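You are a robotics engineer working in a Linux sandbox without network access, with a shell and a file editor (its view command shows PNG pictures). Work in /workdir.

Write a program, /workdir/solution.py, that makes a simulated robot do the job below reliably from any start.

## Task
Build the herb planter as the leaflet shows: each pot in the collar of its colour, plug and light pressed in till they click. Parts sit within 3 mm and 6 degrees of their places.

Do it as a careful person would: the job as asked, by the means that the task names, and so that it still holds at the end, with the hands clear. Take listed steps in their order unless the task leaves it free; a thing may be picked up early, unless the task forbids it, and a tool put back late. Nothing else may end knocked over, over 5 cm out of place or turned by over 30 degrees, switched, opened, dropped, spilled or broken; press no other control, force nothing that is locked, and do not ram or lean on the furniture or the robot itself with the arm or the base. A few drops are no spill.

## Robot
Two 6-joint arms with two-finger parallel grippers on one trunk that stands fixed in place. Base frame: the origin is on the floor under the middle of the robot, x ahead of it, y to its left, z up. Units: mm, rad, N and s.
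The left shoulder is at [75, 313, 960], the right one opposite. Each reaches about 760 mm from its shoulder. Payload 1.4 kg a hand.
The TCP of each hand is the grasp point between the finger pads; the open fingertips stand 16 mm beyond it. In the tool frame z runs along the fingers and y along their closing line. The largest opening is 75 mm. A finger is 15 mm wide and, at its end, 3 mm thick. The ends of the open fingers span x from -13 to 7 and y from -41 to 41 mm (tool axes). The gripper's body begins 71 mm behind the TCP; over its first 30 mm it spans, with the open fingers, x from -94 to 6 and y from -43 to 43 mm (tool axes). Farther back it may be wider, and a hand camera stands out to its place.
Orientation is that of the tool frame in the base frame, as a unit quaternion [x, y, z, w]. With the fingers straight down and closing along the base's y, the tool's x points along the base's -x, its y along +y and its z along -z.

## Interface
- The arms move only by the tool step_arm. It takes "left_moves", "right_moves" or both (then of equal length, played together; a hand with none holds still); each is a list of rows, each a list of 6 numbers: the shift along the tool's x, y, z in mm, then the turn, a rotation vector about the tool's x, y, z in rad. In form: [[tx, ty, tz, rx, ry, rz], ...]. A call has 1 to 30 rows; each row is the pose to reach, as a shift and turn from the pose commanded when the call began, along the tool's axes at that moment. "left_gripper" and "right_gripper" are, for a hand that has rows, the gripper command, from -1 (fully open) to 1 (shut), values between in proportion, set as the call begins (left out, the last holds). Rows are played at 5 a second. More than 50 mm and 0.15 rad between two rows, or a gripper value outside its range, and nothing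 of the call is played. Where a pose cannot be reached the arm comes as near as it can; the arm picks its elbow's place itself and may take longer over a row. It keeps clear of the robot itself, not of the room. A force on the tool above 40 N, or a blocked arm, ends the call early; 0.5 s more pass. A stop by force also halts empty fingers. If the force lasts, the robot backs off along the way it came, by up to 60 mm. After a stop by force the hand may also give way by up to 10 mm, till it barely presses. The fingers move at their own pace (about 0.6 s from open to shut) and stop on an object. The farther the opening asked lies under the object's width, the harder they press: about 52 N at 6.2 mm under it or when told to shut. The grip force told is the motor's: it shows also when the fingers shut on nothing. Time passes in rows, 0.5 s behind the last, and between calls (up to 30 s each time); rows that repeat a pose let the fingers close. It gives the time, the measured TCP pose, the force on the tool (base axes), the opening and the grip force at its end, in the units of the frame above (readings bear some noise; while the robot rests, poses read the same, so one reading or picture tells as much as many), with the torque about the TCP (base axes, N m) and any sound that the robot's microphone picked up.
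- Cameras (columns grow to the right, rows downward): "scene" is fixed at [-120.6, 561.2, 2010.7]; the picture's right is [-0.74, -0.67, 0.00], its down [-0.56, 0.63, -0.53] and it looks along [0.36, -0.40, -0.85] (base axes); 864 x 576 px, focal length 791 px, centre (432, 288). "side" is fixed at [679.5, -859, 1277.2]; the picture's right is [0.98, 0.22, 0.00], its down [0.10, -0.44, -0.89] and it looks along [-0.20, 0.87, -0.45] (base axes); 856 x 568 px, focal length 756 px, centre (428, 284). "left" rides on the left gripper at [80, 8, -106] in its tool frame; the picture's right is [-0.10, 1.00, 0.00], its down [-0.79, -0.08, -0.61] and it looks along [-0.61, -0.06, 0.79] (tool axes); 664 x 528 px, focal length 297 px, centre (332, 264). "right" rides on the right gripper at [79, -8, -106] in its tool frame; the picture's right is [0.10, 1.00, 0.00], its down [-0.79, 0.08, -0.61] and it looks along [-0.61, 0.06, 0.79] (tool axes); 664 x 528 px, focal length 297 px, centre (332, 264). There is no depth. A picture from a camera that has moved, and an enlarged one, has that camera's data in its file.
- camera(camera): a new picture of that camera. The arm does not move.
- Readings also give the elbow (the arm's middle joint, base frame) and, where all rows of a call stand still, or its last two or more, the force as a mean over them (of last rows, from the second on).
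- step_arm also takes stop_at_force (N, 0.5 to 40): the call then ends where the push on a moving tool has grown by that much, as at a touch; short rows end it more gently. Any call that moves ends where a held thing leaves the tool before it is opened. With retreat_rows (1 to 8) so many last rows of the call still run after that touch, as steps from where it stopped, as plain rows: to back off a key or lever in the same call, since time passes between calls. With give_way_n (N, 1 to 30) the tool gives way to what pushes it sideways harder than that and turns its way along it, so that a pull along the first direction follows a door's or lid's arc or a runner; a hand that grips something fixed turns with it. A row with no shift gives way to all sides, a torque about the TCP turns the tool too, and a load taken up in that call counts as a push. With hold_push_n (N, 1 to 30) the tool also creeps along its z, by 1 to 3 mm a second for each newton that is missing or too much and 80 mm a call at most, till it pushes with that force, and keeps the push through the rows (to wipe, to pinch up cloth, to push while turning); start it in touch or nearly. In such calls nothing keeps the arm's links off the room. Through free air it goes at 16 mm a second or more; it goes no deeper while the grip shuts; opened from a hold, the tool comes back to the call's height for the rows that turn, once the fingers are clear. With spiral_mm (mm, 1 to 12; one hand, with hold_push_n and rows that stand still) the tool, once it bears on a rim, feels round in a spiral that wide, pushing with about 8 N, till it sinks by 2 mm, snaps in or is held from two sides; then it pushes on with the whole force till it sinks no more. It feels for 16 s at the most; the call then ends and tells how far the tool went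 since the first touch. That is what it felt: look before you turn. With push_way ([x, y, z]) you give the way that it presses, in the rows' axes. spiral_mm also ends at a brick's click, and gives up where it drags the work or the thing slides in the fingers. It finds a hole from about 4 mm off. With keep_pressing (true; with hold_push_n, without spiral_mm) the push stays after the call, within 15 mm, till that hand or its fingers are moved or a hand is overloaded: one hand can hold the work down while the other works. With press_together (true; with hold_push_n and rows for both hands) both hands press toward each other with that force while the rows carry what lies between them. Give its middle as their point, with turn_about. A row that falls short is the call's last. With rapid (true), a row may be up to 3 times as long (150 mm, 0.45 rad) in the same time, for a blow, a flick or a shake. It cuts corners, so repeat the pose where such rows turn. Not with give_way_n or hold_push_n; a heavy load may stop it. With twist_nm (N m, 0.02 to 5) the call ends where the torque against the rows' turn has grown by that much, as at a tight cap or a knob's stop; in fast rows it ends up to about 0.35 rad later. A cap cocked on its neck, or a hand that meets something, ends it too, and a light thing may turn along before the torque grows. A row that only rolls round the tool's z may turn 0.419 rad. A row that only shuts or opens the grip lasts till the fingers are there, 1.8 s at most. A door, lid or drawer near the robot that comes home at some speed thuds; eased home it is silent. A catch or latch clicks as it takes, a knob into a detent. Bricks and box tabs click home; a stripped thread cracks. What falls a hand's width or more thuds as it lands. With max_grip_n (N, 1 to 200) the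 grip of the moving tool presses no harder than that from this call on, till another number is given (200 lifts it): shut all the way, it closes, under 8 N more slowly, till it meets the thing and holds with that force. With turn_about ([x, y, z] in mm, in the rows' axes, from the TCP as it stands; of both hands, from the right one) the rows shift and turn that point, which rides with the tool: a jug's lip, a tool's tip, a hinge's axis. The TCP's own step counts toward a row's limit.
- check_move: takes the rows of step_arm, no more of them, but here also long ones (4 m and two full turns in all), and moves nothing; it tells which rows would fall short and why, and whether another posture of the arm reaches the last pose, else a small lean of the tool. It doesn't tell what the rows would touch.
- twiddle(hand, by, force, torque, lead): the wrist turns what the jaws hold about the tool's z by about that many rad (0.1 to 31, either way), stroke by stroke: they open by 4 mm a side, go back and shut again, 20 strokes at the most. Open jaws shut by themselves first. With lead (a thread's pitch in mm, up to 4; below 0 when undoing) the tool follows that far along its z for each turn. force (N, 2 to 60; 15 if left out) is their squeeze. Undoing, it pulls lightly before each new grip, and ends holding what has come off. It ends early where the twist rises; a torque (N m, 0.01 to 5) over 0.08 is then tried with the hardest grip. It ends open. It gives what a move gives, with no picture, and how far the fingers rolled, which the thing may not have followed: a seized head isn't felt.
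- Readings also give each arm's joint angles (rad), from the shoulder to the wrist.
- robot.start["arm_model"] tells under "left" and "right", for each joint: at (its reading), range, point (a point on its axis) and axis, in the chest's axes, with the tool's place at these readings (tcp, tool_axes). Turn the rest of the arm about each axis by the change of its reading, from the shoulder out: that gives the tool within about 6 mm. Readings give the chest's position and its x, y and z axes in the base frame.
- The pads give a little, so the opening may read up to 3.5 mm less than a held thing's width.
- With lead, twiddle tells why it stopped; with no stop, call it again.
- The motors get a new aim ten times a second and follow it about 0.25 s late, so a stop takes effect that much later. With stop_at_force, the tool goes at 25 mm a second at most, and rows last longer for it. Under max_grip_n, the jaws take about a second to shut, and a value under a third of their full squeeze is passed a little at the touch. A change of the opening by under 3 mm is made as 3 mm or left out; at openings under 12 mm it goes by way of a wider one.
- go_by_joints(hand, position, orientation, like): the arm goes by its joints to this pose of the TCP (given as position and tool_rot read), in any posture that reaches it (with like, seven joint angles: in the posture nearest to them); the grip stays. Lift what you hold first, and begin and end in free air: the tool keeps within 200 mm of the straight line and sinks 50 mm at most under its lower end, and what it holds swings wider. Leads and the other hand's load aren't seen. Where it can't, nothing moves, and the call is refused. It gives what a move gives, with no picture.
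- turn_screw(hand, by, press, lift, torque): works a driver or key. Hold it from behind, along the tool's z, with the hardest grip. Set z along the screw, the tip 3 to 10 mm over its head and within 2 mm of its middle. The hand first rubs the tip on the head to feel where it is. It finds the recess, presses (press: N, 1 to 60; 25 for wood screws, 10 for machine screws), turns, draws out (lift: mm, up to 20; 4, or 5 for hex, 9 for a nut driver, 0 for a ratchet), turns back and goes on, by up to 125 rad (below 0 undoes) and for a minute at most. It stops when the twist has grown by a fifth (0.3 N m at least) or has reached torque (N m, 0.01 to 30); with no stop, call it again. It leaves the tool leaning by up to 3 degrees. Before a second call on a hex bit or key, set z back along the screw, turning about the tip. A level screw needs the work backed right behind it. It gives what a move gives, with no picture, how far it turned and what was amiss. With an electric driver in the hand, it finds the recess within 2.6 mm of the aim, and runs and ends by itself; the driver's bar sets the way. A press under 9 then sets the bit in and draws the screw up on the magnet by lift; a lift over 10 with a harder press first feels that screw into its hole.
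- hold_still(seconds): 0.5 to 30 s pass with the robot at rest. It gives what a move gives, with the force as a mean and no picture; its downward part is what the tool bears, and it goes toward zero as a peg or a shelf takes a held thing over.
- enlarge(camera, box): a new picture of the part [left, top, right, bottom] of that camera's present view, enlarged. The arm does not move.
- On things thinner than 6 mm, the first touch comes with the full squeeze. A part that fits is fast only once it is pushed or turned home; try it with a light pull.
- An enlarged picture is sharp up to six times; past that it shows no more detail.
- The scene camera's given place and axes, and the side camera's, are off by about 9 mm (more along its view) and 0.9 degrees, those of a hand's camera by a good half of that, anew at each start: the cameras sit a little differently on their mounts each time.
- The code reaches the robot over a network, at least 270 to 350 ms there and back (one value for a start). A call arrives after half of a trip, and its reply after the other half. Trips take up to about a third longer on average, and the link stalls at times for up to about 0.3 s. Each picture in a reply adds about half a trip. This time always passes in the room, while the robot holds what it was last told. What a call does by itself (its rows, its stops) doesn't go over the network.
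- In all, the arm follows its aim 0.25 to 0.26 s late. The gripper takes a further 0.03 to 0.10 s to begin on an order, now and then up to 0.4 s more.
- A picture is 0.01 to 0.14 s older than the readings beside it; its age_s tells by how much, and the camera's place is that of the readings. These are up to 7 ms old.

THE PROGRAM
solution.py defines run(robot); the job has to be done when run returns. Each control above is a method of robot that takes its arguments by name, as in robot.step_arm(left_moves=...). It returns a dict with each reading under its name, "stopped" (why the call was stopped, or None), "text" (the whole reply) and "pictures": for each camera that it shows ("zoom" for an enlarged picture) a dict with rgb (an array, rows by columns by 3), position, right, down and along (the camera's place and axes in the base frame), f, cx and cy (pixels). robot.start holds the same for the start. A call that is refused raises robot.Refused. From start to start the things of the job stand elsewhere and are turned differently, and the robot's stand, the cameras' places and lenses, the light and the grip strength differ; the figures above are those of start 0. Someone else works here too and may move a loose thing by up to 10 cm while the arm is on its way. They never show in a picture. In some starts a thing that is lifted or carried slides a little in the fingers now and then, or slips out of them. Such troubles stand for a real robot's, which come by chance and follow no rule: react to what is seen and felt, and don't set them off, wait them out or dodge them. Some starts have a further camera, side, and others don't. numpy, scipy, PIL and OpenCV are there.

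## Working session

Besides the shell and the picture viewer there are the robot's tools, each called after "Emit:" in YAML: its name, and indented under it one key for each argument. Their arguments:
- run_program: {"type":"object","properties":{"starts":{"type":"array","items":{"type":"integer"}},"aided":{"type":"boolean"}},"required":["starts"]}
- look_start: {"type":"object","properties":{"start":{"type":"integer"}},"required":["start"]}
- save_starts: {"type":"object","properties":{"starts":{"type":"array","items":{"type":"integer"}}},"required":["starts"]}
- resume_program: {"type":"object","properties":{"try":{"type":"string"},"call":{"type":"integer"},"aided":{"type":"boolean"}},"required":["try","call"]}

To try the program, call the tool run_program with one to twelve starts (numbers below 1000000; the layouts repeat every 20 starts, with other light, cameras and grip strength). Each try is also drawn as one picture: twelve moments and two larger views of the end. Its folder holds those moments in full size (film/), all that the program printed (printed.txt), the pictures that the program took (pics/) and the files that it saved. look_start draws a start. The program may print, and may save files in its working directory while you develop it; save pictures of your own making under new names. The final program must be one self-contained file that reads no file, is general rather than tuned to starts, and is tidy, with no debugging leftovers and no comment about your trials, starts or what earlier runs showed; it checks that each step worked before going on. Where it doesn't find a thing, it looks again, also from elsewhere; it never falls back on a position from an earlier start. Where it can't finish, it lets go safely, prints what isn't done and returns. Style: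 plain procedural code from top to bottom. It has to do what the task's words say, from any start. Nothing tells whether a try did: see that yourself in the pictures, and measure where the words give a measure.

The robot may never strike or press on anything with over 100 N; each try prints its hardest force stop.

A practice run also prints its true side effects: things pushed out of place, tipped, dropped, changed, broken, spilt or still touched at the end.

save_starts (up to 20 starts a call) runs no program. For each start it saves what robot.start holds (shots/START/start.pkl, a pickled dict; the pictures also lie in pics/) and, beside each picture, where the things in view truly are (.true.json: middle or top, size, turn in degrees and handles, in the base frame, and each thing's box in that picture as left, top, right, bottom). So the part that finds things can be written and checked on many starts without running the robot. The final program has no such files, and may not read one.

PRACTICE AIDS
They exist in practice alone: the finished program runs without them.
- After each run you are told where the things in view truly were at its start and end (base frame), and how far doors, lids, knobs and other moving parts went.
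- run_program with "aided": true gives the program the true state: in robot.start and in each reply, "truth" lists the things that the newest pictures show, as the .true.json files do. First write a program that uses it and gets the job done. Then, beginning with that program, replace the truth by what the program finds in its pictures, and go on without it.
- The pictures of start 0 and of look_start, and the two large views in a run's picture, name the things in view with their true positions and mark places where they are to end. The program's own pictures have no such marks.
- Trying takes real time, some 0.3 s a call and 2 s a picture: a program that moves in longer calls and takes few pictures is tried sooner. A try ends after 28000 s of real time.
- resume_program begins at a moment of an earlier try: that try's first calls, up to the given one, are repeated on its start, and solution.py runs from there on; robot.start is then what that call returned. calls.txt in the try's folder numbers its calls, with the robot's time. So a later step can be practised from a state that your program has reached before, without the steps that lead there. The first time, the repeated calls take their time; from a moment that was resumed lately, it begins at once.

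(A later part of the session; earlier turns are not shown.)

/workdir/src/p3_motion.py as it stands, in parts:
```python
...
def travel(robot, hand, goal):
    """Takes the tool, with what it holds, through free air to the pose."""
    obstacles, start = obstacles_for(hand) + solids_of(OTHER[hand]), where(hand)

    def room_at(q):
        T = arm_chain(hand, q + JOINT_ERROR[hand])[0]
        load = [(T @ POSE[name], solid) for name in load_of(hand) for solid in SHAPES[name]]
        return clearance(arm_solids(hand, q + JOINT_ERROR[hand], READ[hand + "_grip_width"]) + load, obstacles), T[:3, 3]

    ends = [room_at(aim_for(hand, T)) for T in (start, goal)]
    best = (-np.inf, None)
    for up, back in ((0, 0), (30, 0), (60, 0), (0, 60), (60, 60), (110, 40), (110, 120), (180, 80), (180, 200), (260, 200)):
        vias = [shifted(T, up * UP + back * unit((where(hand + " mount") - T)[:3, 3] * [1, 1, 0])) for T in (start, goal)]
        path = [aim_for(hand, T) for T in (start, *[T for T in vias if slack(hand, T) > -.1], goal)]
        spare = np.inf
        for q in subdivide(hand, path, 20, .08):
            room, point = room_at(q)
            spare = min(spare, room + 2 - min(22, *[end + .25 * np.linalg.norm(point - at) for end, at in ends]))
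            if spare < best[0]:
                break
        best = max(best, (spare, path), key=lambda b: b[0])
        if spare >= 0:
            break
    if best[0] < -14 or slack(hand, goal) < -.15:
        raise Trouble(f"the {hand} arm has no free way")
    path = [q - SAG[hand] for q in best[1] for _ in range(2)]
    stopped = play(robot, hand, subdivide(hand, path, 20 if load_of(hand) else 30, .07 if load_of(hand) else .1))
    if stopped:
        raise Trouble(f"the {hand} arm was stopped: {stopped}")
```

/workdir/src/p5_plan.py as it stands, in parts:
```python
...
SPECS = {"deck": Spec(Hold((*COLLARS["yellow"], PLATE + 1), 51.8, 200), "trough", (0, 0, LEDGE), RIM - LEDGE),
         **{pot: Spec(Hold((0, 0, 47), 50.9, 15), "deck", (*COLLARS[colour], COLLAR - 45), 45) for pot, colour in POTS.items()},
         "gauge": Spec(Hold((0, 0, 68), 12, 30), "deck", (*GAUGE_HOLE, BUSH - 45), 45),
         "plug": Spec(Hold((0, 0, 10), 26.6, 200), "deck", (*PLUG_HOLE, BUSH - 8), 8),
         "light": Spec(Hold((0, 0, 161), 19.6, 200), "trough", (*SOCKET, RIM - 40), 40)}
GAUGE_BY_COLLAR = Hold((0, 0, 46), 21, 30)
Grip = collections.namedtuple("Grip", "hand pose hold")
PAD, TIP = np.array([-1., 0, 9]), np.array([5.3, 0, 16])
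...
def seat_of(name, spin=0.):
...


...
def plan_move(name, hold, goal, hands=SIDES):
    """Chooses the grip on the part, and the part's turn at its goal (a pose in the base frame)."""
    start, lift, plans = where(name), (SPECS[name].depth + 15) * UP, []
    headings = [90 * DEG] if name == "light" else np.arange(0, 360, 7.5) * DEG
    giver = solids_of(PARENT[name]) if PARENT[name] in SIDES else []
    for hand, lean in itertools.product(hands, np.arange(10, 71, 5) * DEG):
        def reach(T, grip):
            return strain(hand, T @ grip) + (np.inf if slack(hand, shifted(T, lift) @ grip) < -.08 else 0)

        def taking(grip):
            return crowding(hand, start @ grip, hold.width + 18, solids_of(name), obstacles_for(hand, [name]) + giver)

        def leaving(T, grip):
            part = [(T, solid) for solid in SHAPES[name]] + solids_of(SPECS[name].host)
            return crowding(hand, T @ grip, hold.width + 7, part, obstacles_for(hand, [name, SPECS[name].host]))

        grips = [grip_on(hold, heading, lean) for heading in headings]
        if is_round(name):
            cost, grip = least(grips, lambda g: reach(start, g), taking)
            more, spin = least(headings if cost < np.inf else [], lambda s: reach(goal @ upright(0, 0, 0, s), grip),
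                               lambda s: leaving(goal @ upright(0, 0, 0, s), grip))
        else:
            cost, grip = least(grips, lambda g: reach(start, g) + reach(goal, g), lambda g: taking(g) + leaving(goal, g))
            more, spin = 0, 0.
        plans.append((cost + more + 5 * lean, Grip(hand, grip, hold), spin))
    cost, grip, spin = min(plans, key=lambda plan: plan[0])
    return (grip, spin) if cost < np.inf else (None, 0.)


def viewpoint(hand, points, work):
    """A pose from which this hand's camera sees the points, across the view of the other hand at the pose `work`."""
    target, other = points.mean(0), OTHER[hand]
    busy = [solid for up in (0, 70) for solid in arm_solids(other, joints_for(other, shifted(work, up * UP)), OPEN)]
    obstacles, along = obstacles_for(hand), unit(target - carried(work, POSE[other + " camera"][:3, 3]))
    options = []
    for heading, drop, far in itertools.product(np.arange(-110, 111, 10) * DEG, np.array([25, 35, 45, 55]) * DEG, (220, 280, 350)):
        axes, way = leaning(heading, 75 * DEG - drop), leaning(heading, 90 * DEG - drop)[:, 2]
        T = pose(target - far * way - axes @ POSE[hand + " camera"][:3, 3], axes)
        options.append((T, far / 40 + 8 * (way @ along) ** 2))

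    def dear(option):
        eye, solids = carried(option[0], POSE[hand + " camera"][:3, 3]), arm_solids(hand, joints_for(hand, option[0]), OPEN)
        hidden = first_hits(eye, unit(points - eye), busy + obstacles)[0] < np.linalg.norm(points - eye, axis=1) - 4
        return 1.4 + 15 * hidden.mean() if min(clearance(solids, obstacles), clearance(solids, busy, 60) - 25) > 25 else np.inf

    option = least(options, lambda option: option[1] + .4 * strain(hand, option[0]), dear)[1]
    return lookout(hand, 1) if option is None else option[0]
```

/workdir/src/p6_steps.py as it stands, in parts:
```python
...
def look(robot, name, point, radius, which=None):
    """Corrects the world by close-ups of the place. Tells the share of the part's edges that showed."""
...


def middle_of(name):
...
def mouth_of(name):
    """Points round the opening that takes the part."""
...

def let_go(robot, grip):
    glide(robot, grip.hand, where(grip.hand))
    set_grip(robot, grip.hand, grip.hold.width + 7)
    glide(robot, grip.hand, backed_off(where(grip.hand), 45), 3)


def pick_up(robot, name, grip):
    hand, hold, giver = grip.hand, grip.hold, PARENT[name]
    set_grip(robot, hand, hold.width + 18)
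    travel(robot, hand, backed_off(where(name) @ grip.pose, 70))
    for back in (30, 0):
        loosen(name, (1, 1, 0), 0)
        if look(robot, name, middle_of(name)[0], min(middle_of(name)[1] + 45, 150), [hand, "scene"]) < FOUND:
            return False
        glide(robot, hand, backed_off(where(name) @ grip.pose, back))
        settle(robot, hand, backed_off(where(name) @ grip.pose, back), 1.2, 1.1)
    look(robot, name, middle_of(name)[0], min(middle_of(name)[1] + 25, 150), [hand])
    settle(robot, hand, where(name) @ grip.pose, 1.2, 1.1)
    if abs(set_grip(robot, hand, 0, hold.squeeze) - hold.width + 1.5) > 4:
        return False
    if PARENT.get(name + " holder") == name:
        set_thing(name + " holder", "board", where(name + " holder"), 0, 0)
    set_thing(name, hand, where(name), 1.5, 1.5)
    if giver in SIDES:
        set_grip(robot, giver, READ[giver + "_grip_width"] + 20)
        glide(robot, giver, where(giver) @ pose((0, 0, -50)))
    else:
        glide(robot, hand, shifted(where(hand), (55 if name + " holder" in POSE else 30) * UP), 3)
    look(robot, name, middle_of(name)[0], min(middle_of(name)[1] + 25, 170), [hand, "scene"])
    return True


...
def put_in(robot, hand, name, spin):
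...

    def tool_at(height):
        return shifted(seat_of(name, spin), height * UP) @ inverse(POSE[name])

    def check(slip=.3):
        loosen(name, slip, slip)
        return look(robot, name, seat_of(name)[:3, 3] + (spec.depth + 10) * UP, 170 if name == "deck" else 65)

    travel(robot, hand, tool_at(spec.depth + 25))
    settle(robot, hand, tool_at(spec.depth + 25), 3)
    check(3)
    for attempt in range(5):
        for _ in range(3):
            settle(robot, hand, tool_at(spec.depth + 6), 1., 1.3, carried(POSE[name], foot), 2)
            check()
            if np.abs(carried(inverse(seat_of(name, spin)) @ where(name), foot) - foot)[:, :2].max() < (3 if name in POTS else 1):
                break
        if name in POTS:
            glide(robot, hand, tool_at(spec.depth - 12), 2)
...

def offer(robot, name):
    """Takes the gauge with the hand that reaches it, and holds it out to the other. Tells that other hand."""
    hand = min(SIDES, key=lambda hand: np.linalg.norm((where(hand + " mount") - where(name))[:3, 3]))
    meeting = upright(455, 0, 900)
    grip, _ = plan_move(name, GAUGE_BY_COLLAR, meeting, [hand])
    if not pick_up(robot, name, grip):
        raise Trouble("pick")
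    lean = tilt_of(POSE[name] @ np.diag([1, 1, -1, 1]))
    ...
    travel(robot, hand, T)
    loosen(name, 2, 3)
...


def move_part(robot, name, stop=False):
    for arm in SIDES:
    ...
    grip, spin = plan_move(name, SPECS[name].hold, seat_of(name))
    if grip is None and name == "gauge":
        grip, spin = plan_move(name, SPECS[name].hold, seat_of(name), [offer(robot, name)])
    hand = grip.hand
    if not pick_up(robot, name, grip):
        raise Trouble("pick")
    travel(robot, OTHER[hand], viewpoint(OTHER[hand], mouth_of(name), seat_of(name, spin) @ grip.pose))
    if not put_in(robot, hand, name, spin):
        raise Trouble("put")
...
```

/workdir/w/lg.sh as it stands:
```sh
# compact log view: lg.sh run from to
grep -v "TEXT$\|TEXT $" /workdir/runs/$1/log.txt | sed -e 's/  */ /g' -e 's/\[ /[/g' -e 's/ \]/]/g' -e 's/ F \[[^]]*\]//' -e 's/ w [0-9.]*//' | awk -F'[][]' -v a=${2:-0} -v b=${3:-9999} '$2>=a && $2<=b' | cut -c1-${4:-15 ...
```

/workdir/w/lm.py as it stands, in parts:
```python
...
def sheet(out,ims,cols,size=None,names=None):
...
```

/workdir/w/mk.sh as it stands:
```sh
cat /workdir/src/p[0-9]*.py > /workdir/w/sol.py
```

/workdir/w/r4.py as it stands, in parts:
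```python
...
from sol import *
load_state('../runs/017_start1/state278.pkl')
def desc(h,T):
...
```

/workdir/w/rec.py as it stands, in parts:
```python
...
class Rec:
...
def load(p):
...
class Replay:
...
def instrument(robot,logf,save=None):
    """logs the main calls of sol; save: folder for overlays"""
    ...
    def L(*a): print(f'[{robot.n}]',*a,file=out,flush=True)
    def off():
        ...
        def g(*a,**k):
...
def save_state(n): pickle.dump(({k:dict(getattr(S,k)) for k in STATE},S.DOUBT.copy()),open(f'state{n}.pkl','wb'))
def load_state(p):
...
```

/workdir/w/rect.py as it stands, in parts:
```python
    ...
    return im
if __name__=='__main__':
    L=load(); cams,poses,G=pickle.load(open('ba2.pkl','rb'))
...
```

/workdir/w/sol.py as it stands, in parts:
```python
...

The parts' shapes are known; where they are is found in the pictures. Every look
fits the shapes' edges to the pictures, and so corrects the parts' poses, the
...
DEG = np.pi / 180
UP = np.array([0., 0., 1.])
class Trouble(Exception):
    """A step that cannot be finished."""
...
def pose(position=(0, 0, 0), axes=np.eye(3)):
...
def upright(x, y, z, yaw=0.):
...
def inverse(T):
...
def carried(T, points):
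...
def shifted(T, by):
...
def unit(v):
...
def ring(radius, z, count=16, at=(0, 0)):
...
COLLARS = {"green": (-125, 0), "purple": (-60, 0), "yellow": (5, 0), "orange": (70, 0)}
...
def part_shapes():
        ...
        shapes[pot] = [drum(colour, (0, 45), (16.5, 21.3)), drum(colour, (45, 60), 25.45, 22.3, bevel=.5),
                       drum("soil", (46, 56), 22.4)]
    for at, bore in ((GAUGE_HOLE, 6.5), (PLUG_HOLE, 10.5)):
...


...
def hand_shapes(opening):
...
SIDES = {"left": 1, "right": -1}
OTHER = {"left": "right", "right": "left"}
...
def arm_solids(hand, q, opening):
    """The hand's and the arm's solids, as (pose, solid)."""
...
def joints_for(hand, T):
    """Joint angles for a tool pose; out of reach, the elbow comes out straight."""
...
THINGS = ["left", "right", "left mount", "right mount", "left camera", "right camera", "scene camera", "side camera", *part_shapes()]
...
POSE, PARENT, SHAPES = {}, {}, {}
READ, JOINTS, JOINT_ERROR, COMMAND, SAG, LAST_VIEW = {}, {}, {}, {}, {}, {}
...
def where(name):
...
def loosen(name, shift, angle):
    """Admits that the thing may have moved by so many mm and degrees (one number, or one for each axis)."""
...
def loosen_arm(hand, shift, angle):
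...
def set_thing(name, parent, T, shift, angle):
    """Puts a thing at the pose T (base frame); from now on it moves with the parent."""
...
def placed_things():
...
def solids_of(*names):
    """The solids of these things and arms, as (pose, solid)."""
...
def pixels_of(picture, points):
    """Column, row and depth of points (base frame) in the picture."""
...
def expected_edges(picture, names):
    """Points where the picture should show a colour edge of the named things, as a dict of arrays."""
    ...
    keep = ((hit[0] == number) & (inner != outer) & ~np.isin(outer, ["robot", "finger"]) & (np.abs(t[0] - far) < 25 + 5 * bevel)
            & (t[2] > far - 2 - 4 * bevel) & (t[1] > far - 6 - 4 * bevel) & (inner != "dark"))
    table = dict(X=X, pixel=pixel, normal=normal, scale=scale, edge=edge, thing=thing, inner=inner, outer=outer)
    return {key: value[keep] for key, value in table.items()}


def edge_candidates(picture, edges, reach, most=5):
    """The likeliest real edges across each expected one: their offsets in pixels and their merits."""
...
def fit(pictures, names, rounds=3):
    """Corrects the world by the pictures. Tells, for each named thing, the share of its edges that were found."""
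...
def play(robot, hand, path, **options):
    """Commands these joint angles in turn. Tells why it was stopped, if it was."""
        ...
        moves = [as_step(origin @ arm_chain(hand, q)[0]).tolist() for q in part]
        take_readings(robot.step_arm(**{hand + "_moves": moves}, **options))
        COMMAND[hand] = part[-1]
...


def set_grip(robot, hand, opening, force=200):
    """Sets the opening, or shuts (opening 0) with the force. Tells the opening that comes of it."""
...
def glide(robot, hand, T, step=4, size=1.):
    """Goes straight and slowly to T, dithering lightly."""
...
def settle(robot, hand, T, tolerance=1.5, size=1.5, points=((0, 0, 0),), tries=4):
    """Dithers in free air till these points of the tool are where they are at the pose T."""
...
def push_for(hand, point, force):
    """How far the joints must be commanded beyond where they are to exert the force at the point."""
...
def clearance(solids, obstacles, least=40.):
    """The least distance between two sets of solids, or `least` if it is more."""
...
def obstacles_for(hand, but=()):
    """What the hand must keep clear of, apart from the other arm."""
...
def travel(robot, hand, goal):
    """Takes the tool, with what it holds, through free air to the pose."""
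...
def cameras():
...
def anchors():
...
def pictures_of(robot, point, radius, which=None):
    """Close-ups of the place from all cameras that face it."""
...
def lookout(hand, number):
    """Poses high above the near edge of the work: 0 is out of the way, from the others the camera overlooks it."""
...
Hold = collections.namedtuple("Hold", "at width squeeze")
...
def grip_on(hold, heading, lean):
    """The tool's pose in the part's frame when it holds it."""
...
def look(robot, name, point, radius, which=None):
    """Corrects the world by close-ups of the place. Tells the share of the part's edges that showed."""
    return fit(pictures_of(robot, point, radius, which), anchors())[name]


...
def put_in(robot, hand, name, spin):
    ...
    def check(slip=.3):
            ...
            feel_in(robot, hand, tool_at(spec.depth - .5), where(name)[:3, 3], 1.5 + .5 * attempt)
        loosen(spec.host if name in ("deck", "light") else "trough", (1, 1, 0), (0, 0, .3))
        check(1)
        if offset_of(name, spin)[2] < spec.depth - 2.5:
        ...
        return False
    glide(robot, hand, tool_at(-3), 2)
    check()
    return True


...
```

```bash
cd /workdir/w; cat > r5.py <<'E'
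from rec import *
from sol import *
def hs(T,w): return [(T,s) for s in hand_shapes(w)]
for z2 in (68,72):
 for l1 in (30,45,60):
  for l2 in (20,35,50,65):
    row=[]
    for rel in (80,100,120,140,160,180):
        A=hs(grip_on(Hold((0,0,46),21,0),0,l1*DEG),20)
        G=grip_on(Hold((0,0,z2),12,0),rel*DEG,l2*DEG)
        row.append(min(clearance(hs(G,w),A) for w in (26,19,12)))
    print(z2,l1,l2,np.round(row,1))
E
python r5.py
```

```text
68 30 20 [-29.1 -29.5 -29.8 -34.8 -26.2 -26.6]
68 30 35 [-34.5 -36.8 -37.1 -35.4 -33.9 -35.9]
68 30 50 [-33.7 -37.8 -34.2 -29.9 -28.  -26. ]
68 30 65 [-29.5 -21.5 -18.4 -15.8 -12.9 -11.1]
68 45 20 [-22.5 -28.  -30.9 -37.  -36.2 -32. ]
68 45 35 [-28.4 -23.3 -31.7 -32.6 -25.3 -22.2]
68 45 50 [-26.2 -25.9 -20.4 -17.2 -12.9 -12.5]
68 45 65 [-22.1 -14.8 -12.7 -11.7 -10.6  -9.2]
68 60 20 [-13.  -12.9 -15.1 -23.7 -23.9 -17.8]
68 60 35 [-12.9 -12.9 -13.  -12.9 -11.7 -10.5]
68 60 50 [-12.8 -12.8 -11.7 -10.7 -10.4  -3.7]
68 60 65 [-13.  -10.8  -9.4  -5.   -4.7  -3. ]
72 30 20 [-31.1 -31.5 -30.2 -32.4 -28.2 -28.6]
72 30 35 [-36.5 -36.8 -37.1 -33.4 -35.9 -37.9]
72 30 50 [-35.9 -37.8 -36.2 -32.3 -30.1 -28.4]
72 30 65 [-29.5 -22.1 -20.4 -18.3 -14.9 -12.7]
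72 45 20 [-25.3 -27.9 -28.6 -37.  -37.9 -34.7]
72 45 35 [-26.4 -24.9 -32.  -33.8 -27.6 -24.1]
72 45 50 [-27.7 -24.4 -20.  -17.2 -12.6 -11.3]
72 45 65 [-20.  -15.7 -12.7 -12.3 -11.   -8.9]
72 60 20 [-12.6 -12.9 -16.2 -21.7 -25.9 -18.7]
72 60 35 [-13.  -13.  -12.8 -12.7 -12.7 -11.2]
72 60 50 [-12.9 -12.7 -12.  -10.5  -9.   -3.7]
72 60 65 [-12.9 -10.3  -9.1  -4.2  -4.7  -3.1]
```

```bash
cd /workdir/w; cat > r5.py <<'E'
from rec import *
from sol import *
def hs(T,w): return [(T,s) for s in hand_shapes(w)]
for z2,w2 in ((45,21),(28,12)):
 for l1 in (50,60,70):
  for l2 in (55,65,75):
    row=[]
    for rel in (80,100,120,140,160,180):
        A=hs(grip_on(Hold((0,0,70),12,0),0,l1*DEG),11)
        G=grip_on(Hold((0,0,z2),w2,0),rel*DEG,l2*DEG)
        row.append(min(clearance(hs(G,w),A) for w in (w2+18,w2)))
    print(z2,l1,l2,np.round(row,1))
E
python r5.py
```

```text
45 50 55 [-12.9 -12.7 -12.6 -10.3 -11.4  -9.3]
45 50 65 [-13.  -12.8  -8.8  -4.7  -0.    0.6]
45 50 75 [-11.   -3.9   1.5   2.2   2.1   2.3]
45 60 55 [-12.9 -12.7 -11.4 -10.7  -4.8  -0.7]
45 60 65 [-13.  -10.7  -2.6  -0.4   0.4   1.2]
45 60 75 [-10.9  -0.7   0.7   2.4   1.9   2.1]
45 70 55 [-11.6 -11.6 -10.5  -2.9  -1.3   0.1]
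45 70 65 [-11.4  -8.3  -2.3  -1.2   0.5   1.2]
45 70 75 [-7.1 -2.  -0.6  1.6  1.3  1.9]
28 50 55 [-12.7 -12.8 -11.9 -10.9 -10.2  -6.2]
28 50 65 [-12.3 -11.7  -4.5  -1.5  -0.2  -0.2]
28 50 75 [-6.9  5.   5.2  5.3  5.6  7.3]
28 60 55 [-13.  -12.2 -11.1  -8.6  -3.7  -3.3]
28 60 65 [-11.4  -9.9   0.2  -0.3  -0.5  -0.1]
28 60 75 [-6.1  4.5  5.   5.   5.7  7.6]
28 70 55 [-12.1 -11.1 -10.5  -3.1  -3.7  -2.7]
28 70 65 [-10.7  -5.8   0.2  -0.5  -0.7   0.3]
28 70 75 [-4.3  4.   4.8  4.3  4.5  6.9]
```

```bash
cd /workdir; python - <<'E'
def sub(p,*pairs):
    s=open(p).read()
    for a,b in pairs:
        assert s.count(a)==1,(p,a,s.count(a)); s=s.replace(a,b)
    open(p,'w').write(s)
sub('src/p5_plan.py',('GAUGE_BY_COLLAR = Hold((0, 0, 46), 21, 30)\n',''),('Hold((0, 0, 68), 12, 30)','Hold((0, 0, 62), 12, 30)'),
('''    giver = solids_of(PARENT[name]) if PARENT[name] in SIDES else []
''',''),(' obstacles_for(hand, [name]) + giver)',' obstacles_for(hand, [name]))'))
s=open('src/p5_plan.py').read()
a=s.index('def viewpoint')
s=s[:a]+'''def free_spot(name):
    """A clear place on the board, as near to both arms as can be."""
    others = solids_of(*[other for other in placed_things() if other not in (name, "board")])

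    def cost(T):
        far = max(np.linalg.norm((where(hand + " mount") - T)[:2, 3]) for hand in SIDES)
        return far - 4 * clearance([(T, solid) for solid in SHAPES[name]], others, 70)

    return min((where("board") @ upright(x, y, 0) for x in range(-240, 241, 40) for y in range(-110, 111, 22)), key=cost)


'''+s[a:]
open('src/p5_plan.py','w').write(s)
s=open('src/p6_steps.py').read()
s=s.replace('''    hand, hold, giver = grip.hand, grip.hold, PARENT[name]
''','''    hand, hold = grip.hand, grip.hold
''').replace('''    if giver in SIDES:
        set_grip(robot, giver, READ[giver + "_grip_width"] + 20)
        glide(robot, giver, where(giver) @ pose((0, 0, -50)))
    else:
        glide(robot, hand, shifted(where(hand), (55 if name + " holder" in POSE else 30) * UP), 3)
''','''    glide(robot, hand, shifted(where(hand), (55 if name + " holder" in POSE else 30) * UP), 3)
''').replace('def let_go(robot, grip):','def let_go(robot, grip, spare=7):').replace('grip.hold.width + 7','grip.hold.width + spare')
a=s.index('def offer'); b=s.index('def move_part')
s=s[:a]+'''def set_down(robot, name, grip, spot):
    """Stands the held part on the board."""
    hand = grip.hand

    def tool_at(height):
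        return shifted(spot, height * UP) @ inverse(POSE[name])

    travel(robot, hand, tool_at(25))
    for height, slip in ((20, 3), (5, .3)):
        settle(robot, hand, tool_at(height), 2)
        loosen(name, slip, slip)
        look(robot, name, middle_of(name)[0], middle_of(name)[1] + 40)
    glide(robot, hand, tool_at(-2), 1.5)
    set_thing(name, "board", where(name), 2, 2)
    let_go(robot, grip, 30)
    look(robot, name, middle_of(name)[0], middle_of(name)[1] + 40)


def pass_on(robot, name):
    """Brings the part to where the other arm reaches it."""
    spot = free_spot(name)
    grip, spin = plan_move(name, SPECS[name].hold, spot)
    if not pick_up(robot, name, grip):
        raise Trouble("pick")
    spot = spot @ upright(0, 0, 0, spin)
    travel(robot, OTHER[grip.hand], viewpoint(OTHER[grip.hand], carried(spot, ring(15, 10)), spot @ grip.pose))
    set_down(robot, name, grip, spot)
    for arm in SIDES:
        travel(robot, arm, lookout(arm, 1))


'''+s[b:]
s=s.replace('''    if grip is None and name == "gauge":
        grip, spin = plan_move(name, SPECS[name].hold, seat_of(name), [offer(robot, name)])
''','''    if grip is None:
        pass_on(robot, name)
        grip, spin = plan_move(name, SPECS[name].hold, seat_of(name))
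''')
open('src/p6_steps.py','w').write(s)
E
sh w/mk.sh
cat > solution.py <<'E'
import sys; sys.path.insert(0,'/workdir/w')
from rec import *
def run(robot):
    robot=Rec(robot); load_state('/workdir/runs/017_start1/state278.pkl'); robot.n=278; L,cur,off,wrap=instrument(robot,'log.txt','ov')
    try:
        S.move_part(robot,'gauge')
        L('STATE',robot.n); save_state(robot.n)
        S.move_part(robot,'plug',True)
        L('STATE',robot.n); save_state(robot.n)
    except S.Trouble as e: print(e)
E
```

```text
(no output)
```

Emit:
resume_program:
  try: "017_start1"
  call: 278

```text
start 1: the program ran to its end; ended at 838 s after 62 calls; force stops 0; side effects: hp gauge is still touched; picture: runs/018_start1/film.png
truly, at the start (base frame, mm): pot deck middle [550.0, 175.0, 780.0], turned 0.0 degrees; basil net pot middle [430.0, -400.0, 791.0], turned -90.0 degrees; thyme net pot middle [425.0, 280.0, 791.0], turned -90.0 degrees; chive net pot middle [430.0, -315.0, 791.0], turned -90.0 degrees; parsley net pot middle [510.0, 280.0, 791.0], turned -90.0 degrees; water gauge middle [585.0, 280.0, 806.0], turned -90.0 degrees; filler plug middle [505.0, -320.0, 772.0], turned -90.0 degrees; planter light middle [597.0, -360.0, 851.0], turned -90.0 degrees
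truly, at the end (base frame, mm): pot deck middle [581.0, -69.0, 830.0], turned -90.0 degrees; basil net pot middle [581.0, 55.0, 822.0], turned 0.0 degrees; thyme net pot middle [580.0, -10.0, 822.0], turned -91.0 degrees; chive net pot middle [581.0, -74.0, 822.0], turned -45.0 degrees; parsley net pot middle [581.0, -140.0, 822.0], turned -112.0 degrees; water gauge middle [441.0, 6.0, 858.0], turned -117.0 degrees; filler plug middle [505.0, -320.0, 772.0], turned -90.0 degrees; planter light middle [597.0, -360.0, 851.0], turned -90.0 degrees; planter board middle [550.0, -70.0, 778.0], turned -90.0 degrees; herb trough middle [590.0, -70.0, 796.0], turned -90.0 degrees; planter leaflet middle [825.0, -70.0, 883.0], turned -90.0 degrees
truly, parts that move: nutcracker lever turns from -95 (shut) to 0 (open) degrees: -95 at the start, -95 to -95 on the way, -95 at the end
the left arm was stopped: out of reach
```

```bash
cd /workdir; sh w/lg.sh 018_start1 0 999 230; ls runs/018_start1/ov | tr '\n' ' '
```

```text
[279] travel l miss [3.1 -1.2 1.1] 
[280] travel r miss [6.7 -0.8 1.6] 
[280] PLAN gauge none
[280] PLAN gauge left head -7 lean 34 spin 330
[281] grip l (30,) 29.8 0.0
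[282] travel l miss [-1.2 1.1 5.5] 
[284] fit lesc deck:0.00 gauge:0.75 at [593. 270.9 756.2 0. 1.2 -90.7] dL [-2. -1.7 -1.7]
[285] glide l miss [3.7 -0.5 6.] 
[288] settle l miss [0.3 -0.5 -0.9] 
[290] fit lesc deck:0.00 gauge:0.71 at [592.8 271. 756.2 0. 1.2 -90.7] dL [-0.7 -0.4 -0.6]
[291] glide l miss [0.3 1.3 3.8] 
[292] settle l miss [-0.7 -0.2 0.2] 
[293] fit le deck:0.00 gauge:0.67 at [592.7 271. 756.2 -0. 1.2 -90.7] dL [0.1 -0.5 -0.6]
[294] settle l miss [0.3 0. 0.4] 
[295] grip l (0, 30) 10.8 27.3
[296] glide l miss [-0.5 1.5 -2.5] inhand [-0.8 -6.4 78.2 -99.4 113.2 31.2] 
[298] fit lesc deck:0.00 gauge:0.75 inhand [-0.9 -6.3 77.6 -100. 113.9 30.3] dL [-0.2 -0.5 0.4]
[299] travel r miss [-0.8 -3.8 3.] 
[300] travel l miss [2.9 -0.1 8.5] inhand [-0.9 -6.3 77.6 -100. 113.9 30.3] 
[301] settle l miss [1.2 0.7 0.6] inhand [-0.9 -6.3 77.6 -100. 113.9 30.3] 
[305] fit leriscsi deck:0.67 gauge:0.76 inhand [0.3 -5.6 78.5 -100.8 115.3 30.3] dL [0.4 0.3 -1.9] dR [0.2 -1.7 -2.1]
[306] settle l miss [-0.2 0.5 -0.3] inhand [0.3 -5.6 78.5 -100.8 115.3 30.3] 
[310] fit leriscsi deck:0.63 gauge:0.72 inhand [-0.5 -6. 78.8 -100.5 114.6 30.2] dL [-0.3 -0.8 -0.1] dR [-0.3 -0.2 -0.4]
[311] glide l miss [0.4 -0.6 0.9] inhand [-0.5 -6. 78.8 -100.5 114.6 30.2] 
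[312] glide l miss [0.1 0.2 -0.8] 
[313] grip l (42,) 41.8 0.0
[314] glide l miss [0.2 -0.7 -0.9] 
[318] fit leriscsi deck:0.64 gauge:0.79 at [446.4 -1.9 753. 0.4 0.8 -120.6] dL [0.9 -0.1 0.2] dR [0.2 0.3 0.1]
[319] travel l miss [1.3 0.7 -4.5] 
[320] travel r miss [6.1 0.3 2.1] 
[320] PLAN gauge right head 38 lean 35 spin 300
[321] grip r (30,) 30.0 0.0
[322] travel r miss [3.6 2.3 10.5] 
[324] fit risc deck:0.46 gauge:0.81 at [446.3 -3.1 753. 0.4 0.6 -120.6] dR [1.5 3.2 1.2]
[325] glide r miss [2.9 2.3 4.8] 
[327] settle r miss [0.3 0.9 0.3] 
[329] fit risc deck:0.40 gauge:0.72 at [446.1 -3.2 753.1 0.4 0.6 -120.6] dR [-0.1 1.2 0.9]
[330] glide r miss [0.1 0.3 2.1] 
[331] settle r miss [-0.4 -0.3 -0.1] 
[332] fit ri deck:0.44 gauge:0.75 at [446. -3.3 753.1 0.4 0.6 -120.6] dR [0.6 0.4 0.9]
[335] settle r miss [-0.2 0.2 0.3] 
[336] grip r (0, 30) 11.0 26.4
[337] glide r miss [-0.3 -0.7 -1.3] inhand [5.4 -2.6 78.4 -162.4 32.1 51.2] 
[339] fit risc deck:0.71 gauge:0.60 inhand [4.5 -1.8 78.4 -162.6 32.2 51.] dR [0.3 -0.5 -0.8]
[340] TEXT left hand out of reach, approached as far as the arm can: row 16 (row 16: the arm would meet the other arm; short by 9.0 mm and 0.017 rad)
284_0left.jpg 284_1scene.jpg 290_0left.jpg 290_1scene.jpg 293_0left.jpg 298_0left.jpg 298_1scene.jpg 305_0left.jpg 305_1right.jpg 305_2scene.jpg 305_3side.jpg 310_0left.jpg 310_1right.jpg 310_2scene.jpg 310_3side.jpg 318_0left.jpg 318_1right.jpg 318_2scene.jpg 318_3side.jpg 324_0right.jpg 324_1scene.jpg 329_0right.jpg 329_1scene.jpg 332_0right.jpg 339_0right.jpg 339_1scene.jpg 
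```

```bash
cd /workdir; python - <<'E'
def sub(p,*pairs):
    s=open(p).read()
    for a,b in pairs:
        assert s.count(a)==1,(p,a,s.count(a)); s=s.replace(a,b)
    open(p,'w').write(s)
sub('src/p3_motion.py',('obstacles, start = obstacles_for(hand) + solids_of(OTHER[hand]), where(hand)','obstacles, other, start = obstacles_for(hand), solids_of(OTHER[hand]), where(hand)'),
('''        return clearance(arm_solids(hand, q + JOINT_ERROR[hand], READ[hand + "_grip_width"]) + load, obstacles), T[:3, 3]''',
'''        solids = arm_solids(hand, q + JOINT_ERROR[hand], READ[hand + "_grip_width"]) + load
        return clearance(solids, obstacles, clearance(solids, other, 60) - 20), T[:3, 3]'''))
sub('src/p6_steps.py',('''    travel(robot, OTHER[hand], viewpoint(OTHER[hand], mouth_of(name), seat_of(name, spin) @ grip.pose))
''',''),('''    travel(robot, hand, tool_at(spec.depth + 25))
''','''    travel(robot, hand, tool_at(spec.depth + 25))
    travel(robot, OTHER[hand], viewpoint(OTHER[hand], mouth_of(name), tool_at(0)))
'''),('''    travel(robot, OTHER[grip.hand], viewpoint(OTHER[grip.hand], carried(spot, ring(15, 10)), spot @ grip.pose))
''',''))
E
sh w/mk.sh
```

```text
(no output)
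```

Emit:
resume_program:
  try: "017_start1"
  call: 278

```text
start 1: the program ran to its end; ended at 1009 s after 139 calls; force stops 0; side effects: hp plug is still touched; picture: runs/019_start1/film.png
truly, at the start (base frame, mm): pot deck middle [550.0, 175.0, 780.0], turned 0.0 degrees; basil net pot middle [430.0, -400.0, 791.0], turned -90.0 degrees; thyme net pot middle [425.0, 280.0, 791.0], turned -90.0 degrees; chive net pot middle [430.0, -315.0, 791.0], turned -90.0 degrees; parsley net pot middle [510.0, 280.0, 791.0], turned -90.0 degrees; water gauge middle [585.0, 280.0, 806.0], turned -90.0 degrees; filler plug middle [505.0, -320.0, 772.0], turned -90.0 degrees; planter light middle [597.0, -360.0, 851.0], turned -90.0 degrees
truly, at the end (base frame, mm): pot deck middle [579.0, -70.0, 830.0], turned -90.0 degrees; basil net pot middle [579.0, 54.0, 822.0], turned 0.0 degrees; thyme net pot middle [579.0, -11.0, 822.0], turned -91.0 degrees; chive net pot middle [580.0, -75.0, 822.0], turned -45.0 degrees; parsley net pot middle [580.0, -141.0, 822.0], turned -112.0 degrees; water gauge middle [600.0, -203.0, 831.0], turned -150.0 degrees; filler plug middle [560.0, -203.0, 836.0], turned -90.0 degrees; planter light middle [597.0, -360.0, 851.0], turned -90.0 degrees; herb trough middle [590.0, -70.0, 796.0], turned -90.0 degrees; planter board middle [550.0, -70.0, 778.0], turned -90.0 degrees; planter leaflet middle [825.0, -70.0, 883.0], turned -90.0 degrees; bean jug middle [970.0, -371.0, 792.0], turned -90.0 degrees
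truly, parts that move: nutcracker lever turns from -95 (shut) to 0 (open) degrees: -95 at the start, -95 to -95 on the way, -95 at the end
```

```bash
cd /workdir; sh w/lg.sh 019_start1 330 999 200
```

```text
[331] fit risc deck:0.44 gauge:0.70 at [445.4 -3.7 753.6 -0.3 -0.4 -120.7] dR [-1.2 0.7 0.5]
[332] glide r miss [1.6 0.8 3.] 
[334] settle r miss [-0.2 -0.3 0.5] 
[335] fit ri deck:0.46 gauge:0.73 at [445.3 -3.8 753.6 -0.3 -0.5 -120.7] dR [1.1 -0.2 0.4]
[336] settle r miss [-0. -0.3 -0.1] 
[337] grip r (0, 30) 11.0 27.5
[338] glide r miss [-0.1 -0.7 -1.6] inhand [5.3 -2.2 78.2 -162.4 32.4 51.2] 
[340] fit risc deck:0.71 gauge:0.61 inhand [4. -1.7 77.9 -162.6 32.3 50.6] dR [0.7 0. -0.2]
[341] travel r miss [-0.6 3.2 -2.7] off [-0.8 -3.4 67.2 -0.3 -0.3 0.2] 
[342] travel l miss [-1.5 1.1 8.] 
[343] settle r miss [-0.8 0.1 -1.] off [0.6 -0.7 69. -0.2 -0.1 -0.2] 
[347] fit leriscsi deck:0.69 gauge:0.43 off [-0.5 -0.2 69.4 -0.2 -0.5 -0.] dL [-0.1 1.3 1.1] dR [-0.4 0.2 1.]
[348] settle r miss [0. -0.4 0.1] off [-0.1 0.3 51.1 -0.1 0.1 -0.1] 
[352] fit leriscsi deck:0.68 gauge:0.47 off [-0. 0.1 51. -0.2 0.1 -0.1] dL [-0. 0. 0.4] dR [0. 0.2 -0.1]
[354] feel_in r miss [-1.7 0.4 -8.4] off [2.5 -1.6 36. -0.3 -1. 0.1] 
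[358] fit leriscsi deck:0.62 gauge:0.59 off [-0.2 0.4 36.6 -0.2 -0.6 0.3] dL [-0.1 -0. -0.3] dR [-0.2 -1.3 -1.1]
[359] glide r miss [1.1 1. 3.1] off [-1.9 -0. 0.1 0.3 0.4 0.1] 
[363] fit leriscsi deck:0.41 gauge:0.67 off [-2.1 0.5 -0.7 0.4 0.4 -0.] dL [0.5 0.7 -0.2] dR [0.1 -0.3 0.9]
[364] glide r miss [0.7 0. -0.1] 
[365] grip r (19,) 19.0 0.1
[366] glide r miss [0.2 0.3 -0.2] 
[370] fit leriscsi deck:0.35 gauge:0.80 off [-2. 1.1 -1. 0.3 -0.2 -0.] dL [0.5 -0.1 0.2] dR [0.7 -0. 0.2]
[370] STATE 370
[371] travel l miss [4.9 1.8 1.2] 
[372] travel r miss [1.5 -0.3 1.] 
[372] PLAN plug right head -0 lean 30 spin 0
[373] grip r (44.6,) 45.0 0.1
[374] travel r miss [3.8 -0.4 8.5] 
[376] fit risc deck:0.00 plug:0.81 at [505.4 -332.7 755.8 0.1 0. -90.6] dR [-1.8 -1.4 -0.6]
[377] glide r miss [0.9 0.5 2.5] 
[378] settle r miss [-0.4 -0.2 -0.1] 
[380] fit risc deck:0.00 plug:0.77 at [505.7 -333.7 755.8 0.1 0. -90.7] dR [-0.8 -0.4 1.6]
[381] glide r miss [2. -0.3 2.8] 
[385] settle r miss [-1.7 -0.3 -1.] 
[386] fit ri deck:0.00 plug:0.71 at [505.7 -333.7 755.8 0.1 -0. -90.7] dR [0. 0. 0.2]
[389] settle r miss [0.2 -0.4 0.5] 
[390] grip r (0, 200) 22.8 53.8
[391] glide r miss [-2.2 0.8 -3.7] inhand [-0.4 -5.1 27. -110.5 110.4 29.7] 
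[393] fit risc deck:0.08 plug:0.64 inhand [-0. -7.3 27.9 -110.4 110.2 29.7] dR [0.1 -0.4 0.]
[394] travel r miss [-5.3 -1.5 2.3] off [1.6 -5.5 35.3 -0.6 -0. 0.2] 
[395] travel l miss [-2.3 3. 2.6] 
[396] settle r miss [-0.4 0.4 -1.3] off [-0.5 -0.4 31.6 -0.3 0.1 0.] 
[400] fit leriscsi deck:0.48 plug:0.64 off [-3.9 -5.3 33.2 -0.5 1.1 0.4] dL [-0.3 -1.7 -1.4] dR [2.8 3.4 -2.1]
[402] settle r miss [-0.8 -0.2 0.3] off [0.2 -0.8 14.3 -0.1 -0. 0.1] 
[406] fit leriscsi deck:0.41 plug:0.56 off [0.2 -0.8 13.5 -0.3 0. -0.] dL [0.4 0.2 -0.3] dR [0.3 -0.2 0.4]
[408] feel_in r miss [-1.7 -0.9 -5.5] off [0.9 -1.9 2. -0.5 -0. -0.1] 
[412] fit leriscsi deck:0.48 plug:0.51 off [0.6 -0.9 1.6 0.2 -0.6 -0.2] dL [0.6 -0.1 -0.] dR [-0.1 0.2 -0.3]
[413] glide r miss [0.9 1.5 3.] off [-1.4 1.1 0.1 0.5 -0.1 0.2] 
[417] fit leriscsi deck:0.41 plug:0.49 off [-0.5 1.9 0.4 0.9 -0.3 -0.2] dL [0.4 -0.1 -0.2] dR [-0.8 -0.7 0.1]
[417] STATE 417
```

```bash
cd /workdir/w; cat > sh.py <<'E'
import sys,glob
from lm import *
run=sys.argv[1]; fs=[f for n in sys.argv[2].split(',') for f in sorted(glob.glob(f'/workdir/runs/{run}/ov/{n}*'))]
sheet('/workdir/w/a.png',[Image.open(f) for f in fs],int(sys.argv[3]) if len(sys.argv)>3 else 2,int(sys.argv[4]) if len(sys.argv)>4 else 640,[f.split('/')[-1] for f in fs])
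E
python sh.py 019_start1 417 2 640
```

```text
(no output)
```

View /workdir/w/a.png

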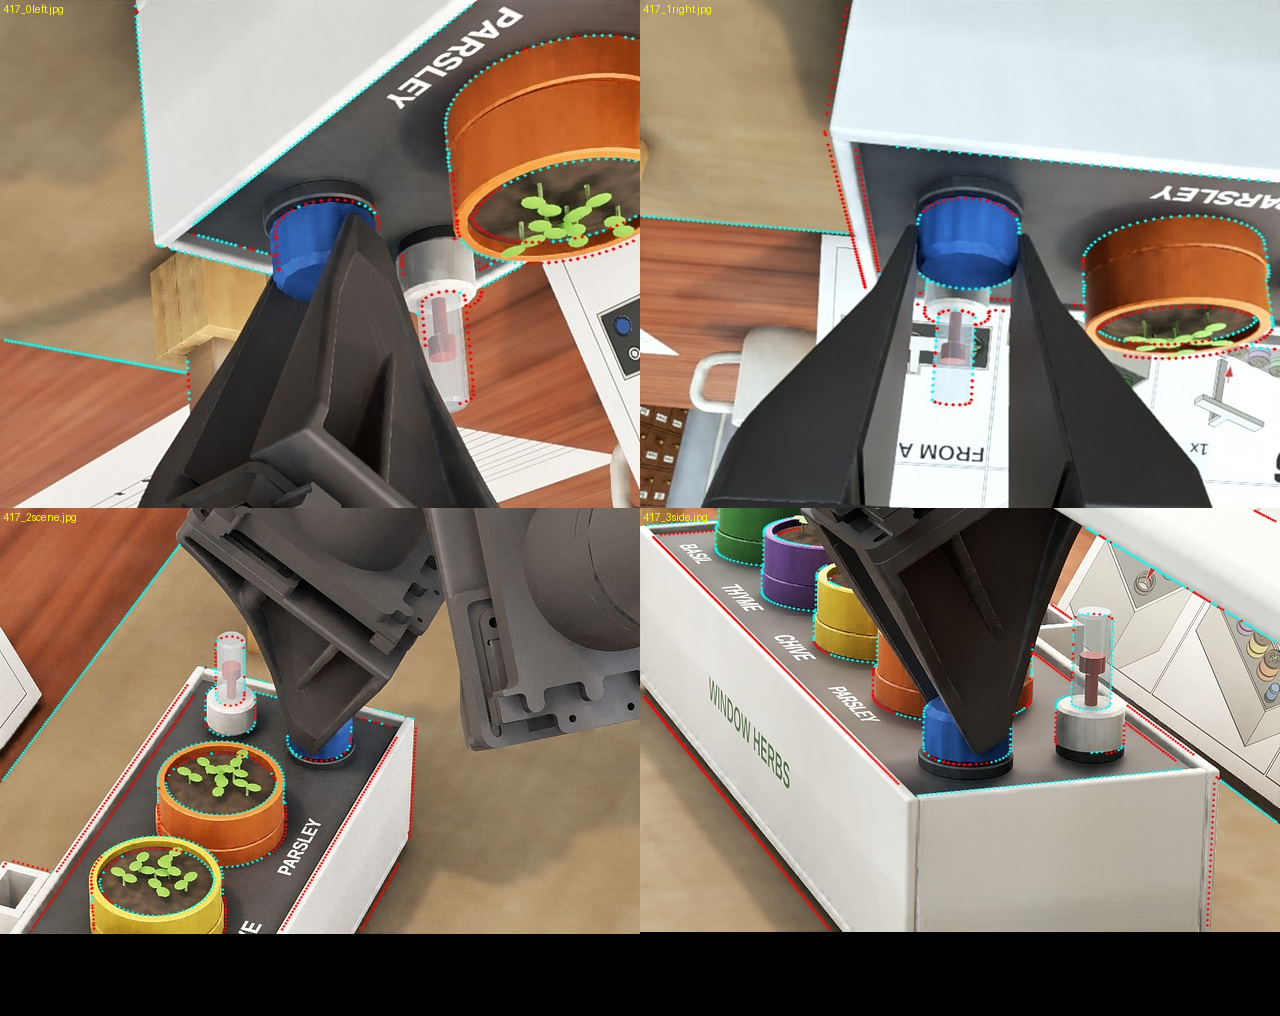

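```bash
cd /workdir/w; cat > dim.py <<'E'
from rec import *
from sol import *
import collections
acc=collections.defaultdict(list)
def cases(run,n0,state,every):
    L=load(f'../runs/{run}/rec.pkl')
    for e in load(f'../runs/{run}/states.pkl')[::every]:
        n,name,cams,J,P,PAR,r=e
        if len(cams)<4: continue
        for k,c in enumerate(cams):
            load_state(state); rep=L[n-n0-len(cams)+1+k][2]
            READ.update([x for x in L[:n-n0] if x[0] in('step_arm','start')][-1][2])
            for h in SIDES: JOINTS[h]=J[h]; JOINT_ERROR[h]=joints_for(h,P[h])-J[h]; loosen_arm(h,1.5,.3)
            for t in P:
                if t not in SIDES: set_thing(t,None,P[t],1,(.2,.2,.2))
            for cam in('scene','side'): loosen(cam+' camera',2,.1)
            yield n,dict(rep['pictures']['zoom'],camera=c)
if __name__=='__main__':
  for args in(('017_start1',0,'../runs/017_start1/state278.pkl',2),('019_start1',278,'../runs/019_start1/state417.pkl',1)):
    for n,p in cases(*args):
        fit([p],anchors(),4); E=expected_edges(p,anchors())
        o,m=edge_candidates(p,E,2.5*E['scale']); d=o[:,0]/E['scale']
        for i in range(len(d)):
            t=THINGS[E['thing'][i]]; T=where(t); x=carried(inverse(T),E['X'][i]); sol=SHAPES[t]
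            if t=='trough': key=(t,*[int(round(v)) if abs(abs(v)-np.array(ref)).min()<1.3 else '*' for v,ref in zip(x,([165,161,14.4],[50,46,70.8],[0,70,25,4]))]); key=(t,*[v if v=='*' else int(np.sign(v)*min([165,161,14,50,46,71,0,70,25,4],key=lambda r:abs(r-abs(v)))) for v in key[1:]],E['outer'][i])
            elif t in('plug','gauge') or 'pot' in t: key=(t[-3:] if 'pot' in t else t,int(round(np.hypot(*x[:2]))),'side' if abs(E['normal'][i]@unit(pixels_of(p,E['X'][i]+T[:3,2])[0]-E['pixel'][i]))<.15 else int(round(x[2])))
            elif t=='deck': key=(t,E['inner'][i] if E['inner'][i]=='deck' else 'collar',E['outer'][i] if E['outer'][i] not in COLLARS else 'col',int(round(x[2])) if min(abs(x[2]-np.array([0,5,9,14])))<.6 else 'side')
            else: continue
            acc[key].append((d[i],m[i,0]))
  for k in sorted(acc,key=str):
    v=np.array(acc[k]); g=v[:,1]>.15
    if len(v)>120: print(k,len(v),'found %.2f'%g.mean(),np.percentile(v[g,0],[25,50,75]).round(2) if g.any() else '')
E
python dim.py
```

```text
('deck', 'collar', 'col', 14) 301 found 0.99 [-0.    0.06  0.09]
('deck', 'collar', np.str_('dark'), 14) 461 found 0.97 [0.   0.05 0.12]
('deck', 'collar', np.str_('dark'), 5) 1348 found 0.99 [-0.09  0.28  0.62]
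('deck', 'collar', np.str_('deck'), 'side') 835 found 0.99 [-0.01  0.06  0.13]
('deck', 'collar', np.str_('deck'), 13) 155 found 0.99 [0.13 0.24 0.48]
('deck', 'collar', np.str_('deck'), 14) 2219 found 0.99 [-0.06  0.01  0.09]
('deck', 'collar', np.str_('deck'), 5) 5476 found 0.97 [-0.14 -0.03  0.05]
('deck', 'collar', np.str_('deck'), 9) 207 found 0.99 [-0.01  0.05  0.11]
('deck', 'collar', np.str_('unknown'), 14) 239 found 1.00 [-0.08  0.    0.04]
('deck', 'collar', np.str_('white'), 14) 1136 found 0.80 [-0.17 -0.05  0.05]
('deck', np.str_('deck'), np.str_('dark'), 9) 1079 found 0.97 [-0.41 -0.1   0.17]
('deck', np.str_('deck'), np.str_('white'), 0) 328 found 0.44 [-0.18 -0.09 -0.01]
('deck', np.str_('deck'), np.str_('white'), 5) 5897 found 0.86 [0.04 1.34 1.84]
('deck', np.str_('deck'), np.str_('white'), 9) 367 found 0.39 [-1.71 -0.15  0.  ]
('gauge', 10, 'side') 601 found 0.85 [-0.01  0.05  0.12]
('gauge', 10, 45) 460 found 0.87 [-0.15 -0.03  0.04]
('gauge', 10, 58) 348 found 0.84 [-0.83 -0.2  -0.02]
('gauge', 6, 'side') 1691 found 0.86 [-0.16  0.03  0.1 ]
('gauge', 6, 58) 426 found 0.91 [-1.57 -0.13  0.29]
('gauge', 6, 86) 167 found 0.84 [-0.87  0.43  1.57]
('plug', 13, 'side') 175 found 0.98 [-0.03  0.02  0.09]
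('plug', 13, 8) 178 found 1.00 [0.07 0.38 1.46]
('plug', 9, 0) 154 found 0.94 [-0.43 -0.13  0.02]
('pot', 16, 0) 211 found 0.87 [-0.04  0.04  0.27]
('pot', 17, 'side') 163 found 0.91 [-0.27 -0.06  0.06]
('pot', 18, 'side') 207 found 0.99 [-0.22 -0.03  0.08]
('pot', 19, 'side') 250 found 0.98 [-0.33 -0.09  0.06]
('pot', 20, 'side') 238 found 0.95 [-0.2  -0.05  0.09]
('pot', 22, 56) 3578 found 0.83 [0.6  0.81 1.01]
('pot', 22, 60) 1474 found 0.99 [-0.05  0.01  0.06]
('pot', 23, 60) 2355 found 0.97 [-0.11 -0.    0.05]
('pot', 25, 'side') 2097 found 0.98 [-0.06  0.02  0.1 ]
('pot', 25, 45) 465 found 0.97 [-0.08  0.02  0.11]
('pot', 25, 59) 313 found 0.97 [0.08 0.22 0.39]
('pot', 25, 60) 4544 found 0.94 [-0.2  -0.06  0.01]
('trough', '*', -46, 70, np.str_('deck')) 7170 found 1.00 [-0.02 -0.    0.01]
('trough', '*', -50, 0, np.str_('board')) 3749 found 0.99 [-2.14 -1.32 -0.06]
('trough', '*', 46, '*', np.str_('deck')) 285 found 1.00 [-0.2  -0.15 -0.11]
('trough', '*', 50, 70, np.str_('board')) 1523 found 1.00 [-0.07 -0.03 -0.01]
('trough', '*', 50, 70, np.str_('unknown')) 1944 found 0.80 [-0.02 -0.    0.02]
('trough', '*', 71, 70, np.str_('board')) 162 found 1.00 [-0.06 -0.    0.02]
('trough', '*', 71, 70, np.str_('unknown')) 330 found 0.15 [0.06 0.18 1.81]
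('trough', -14, '*', 70, np.str_('unknown')) 174 found 0.94 [-0.05 -0.    0.03]
('trough', -14, 71, '*', np.str_('board')) 167 found 1.00 [-0.19 -0.07  0.03]
('trough', -161, '*', 70, np.str_('deck')) 319 found 1.00 [-0.05 -0.01  0.02]
('trough', -161, '*', 70, np.str_('unknown')) 138 found 0.99 [0.44 0.48 0.52]
('trough', -165, '*', 70, np.str_('board')) 141 found 0.99 [-0.04 -0.01  0.03]
('trough', -165, '*', 70, np.str_('unknown')) 215 found 0.99 [-0.09 -0.04  0.01]
('trough', -165, '*', 70, np.str_('wood')) 155 found 0.99 [-0.07 -0.    0.04]
('trough', -165, -50, '*', np.str_('board')) 540 found 1.00 [-0.02  0.    0.04]
('trough', -165, 50, '*', np.str_('board')) 139 found 1.00 [-0.05 -0.01  0.09]
('trough', 14, '*', 70, np.str_('board')) 134 found 1.00 [-0.03 -0.01 -0.  ]
('trough', 161, '*', 70, np.str_('deck')) 857 found 0.99 [-0.04  0.    0.03]
('trough', 165, '*', 70, np.str_('board')) 723 found 1.00 [-0.02  0.    0.02]
('trough', 165, '*', 70, np.str_('unknown')) 222 found 0.34 [-0.04 -0.02  0.03]
('trough', 165, '*', 70, np.str_('wood')) 163 found 1.00 [-0.01  0.    0.01]
('trough', 165, -50, '*', np.str_('board')) 663 found 1.00 [-0.02  0.    0.04]
('trough', 165, 50, '*', np.str_('board')) 300 found 0.97 [-0.48 -0.18  0.08]
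```

```bash
cd /workdir; python - <<'E'
def sub(p,*pairs):
    s=open(p).read()
    for a,b in pairs:
        assert s.count(a)==1,(p,a,s.count(a)); s=s.replace(a,b)
    open(p,'w').write(s)
sub('src/p1_model.py',('(46, 56), 22.4','(46, 57), 22.4'))
sub('src/p2_world.py',('''& (inner != "dark"))''','''& (inner != "dark"))
    keep &= ~(((inner == "white") | (outer == "white")) & (np.abs(t[1] - far) < 4 + 4 * bevel) & (inner != "glass"))   # in a contact's shade'''))
sub('src/p6_steps.py',('''    return fit(pictures_of(robot, point, radius, which), anchors())[name]''','''    for camera in cameras()[2:]:
        loosen(camera + " camera", .3, .015)
    for part in anchors()[1:]:
        loosen(part, .15, .05)
    return fit(pictures_of(robot, point, radius, which), anchors())[name]'''),
('''        loosen(name, slip, slip)
        return look(robot, name, seat_of''','''        loosen(name, slip, slip)
        loosen("trough", (slip, slip, 0), (0, 0, slip / 4))
        return look(robot, name, seat_of'''),
('''        loosen(spec.host if name in ("deck", "light") else "trough", (1, 1, 0), (0, 0, .3))
        check(1)''','''        check(1.5)'''),('''tool_at(-3), 2)
    check()''','''tool_at(-3), 2)
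    check(1.5)'''))
E
sh w/mk.sh
cat > solution.py <<'E'
import sys; sys.path.insert(0,'/workdir/w')
from rec import *
from sol import *
def run(robot):
    robot=Rec(robot); load_state('/workdir/runs/019_start1/state417.pkl'); robot.n=417; L,cur,off,wrap=instrument(robot,'log.txt','ov'); cur['name']='plug'
    h='right'; q=JOINTS[h]-SAG[h]; pt=where('plug')[:3,3]; T0=where(h)
    for F in (5,10,15,20,25,30,35,40):
        r=S.play(robot,h,[q+push_for(h,pt,-f*UP) for f in (F-3,F-1,F,F)])
        L(F,r,(where(h)[:3,3]-T0[:3,3]).round(1),READ[h+'_contact_force'],off())
        if r or 'click' in READ['text']: break
    S.play(robot,h,[q+push_for(h,pt,-f*UP) for f in np.linspace(F,1,6)])
    loosen('plug',1.5,1.5); loosen('trough',(1,1,0),(0,0,.3)); S.look(robot,'plug',pt+10*UP,50)
E
```

```text
(no output)
```

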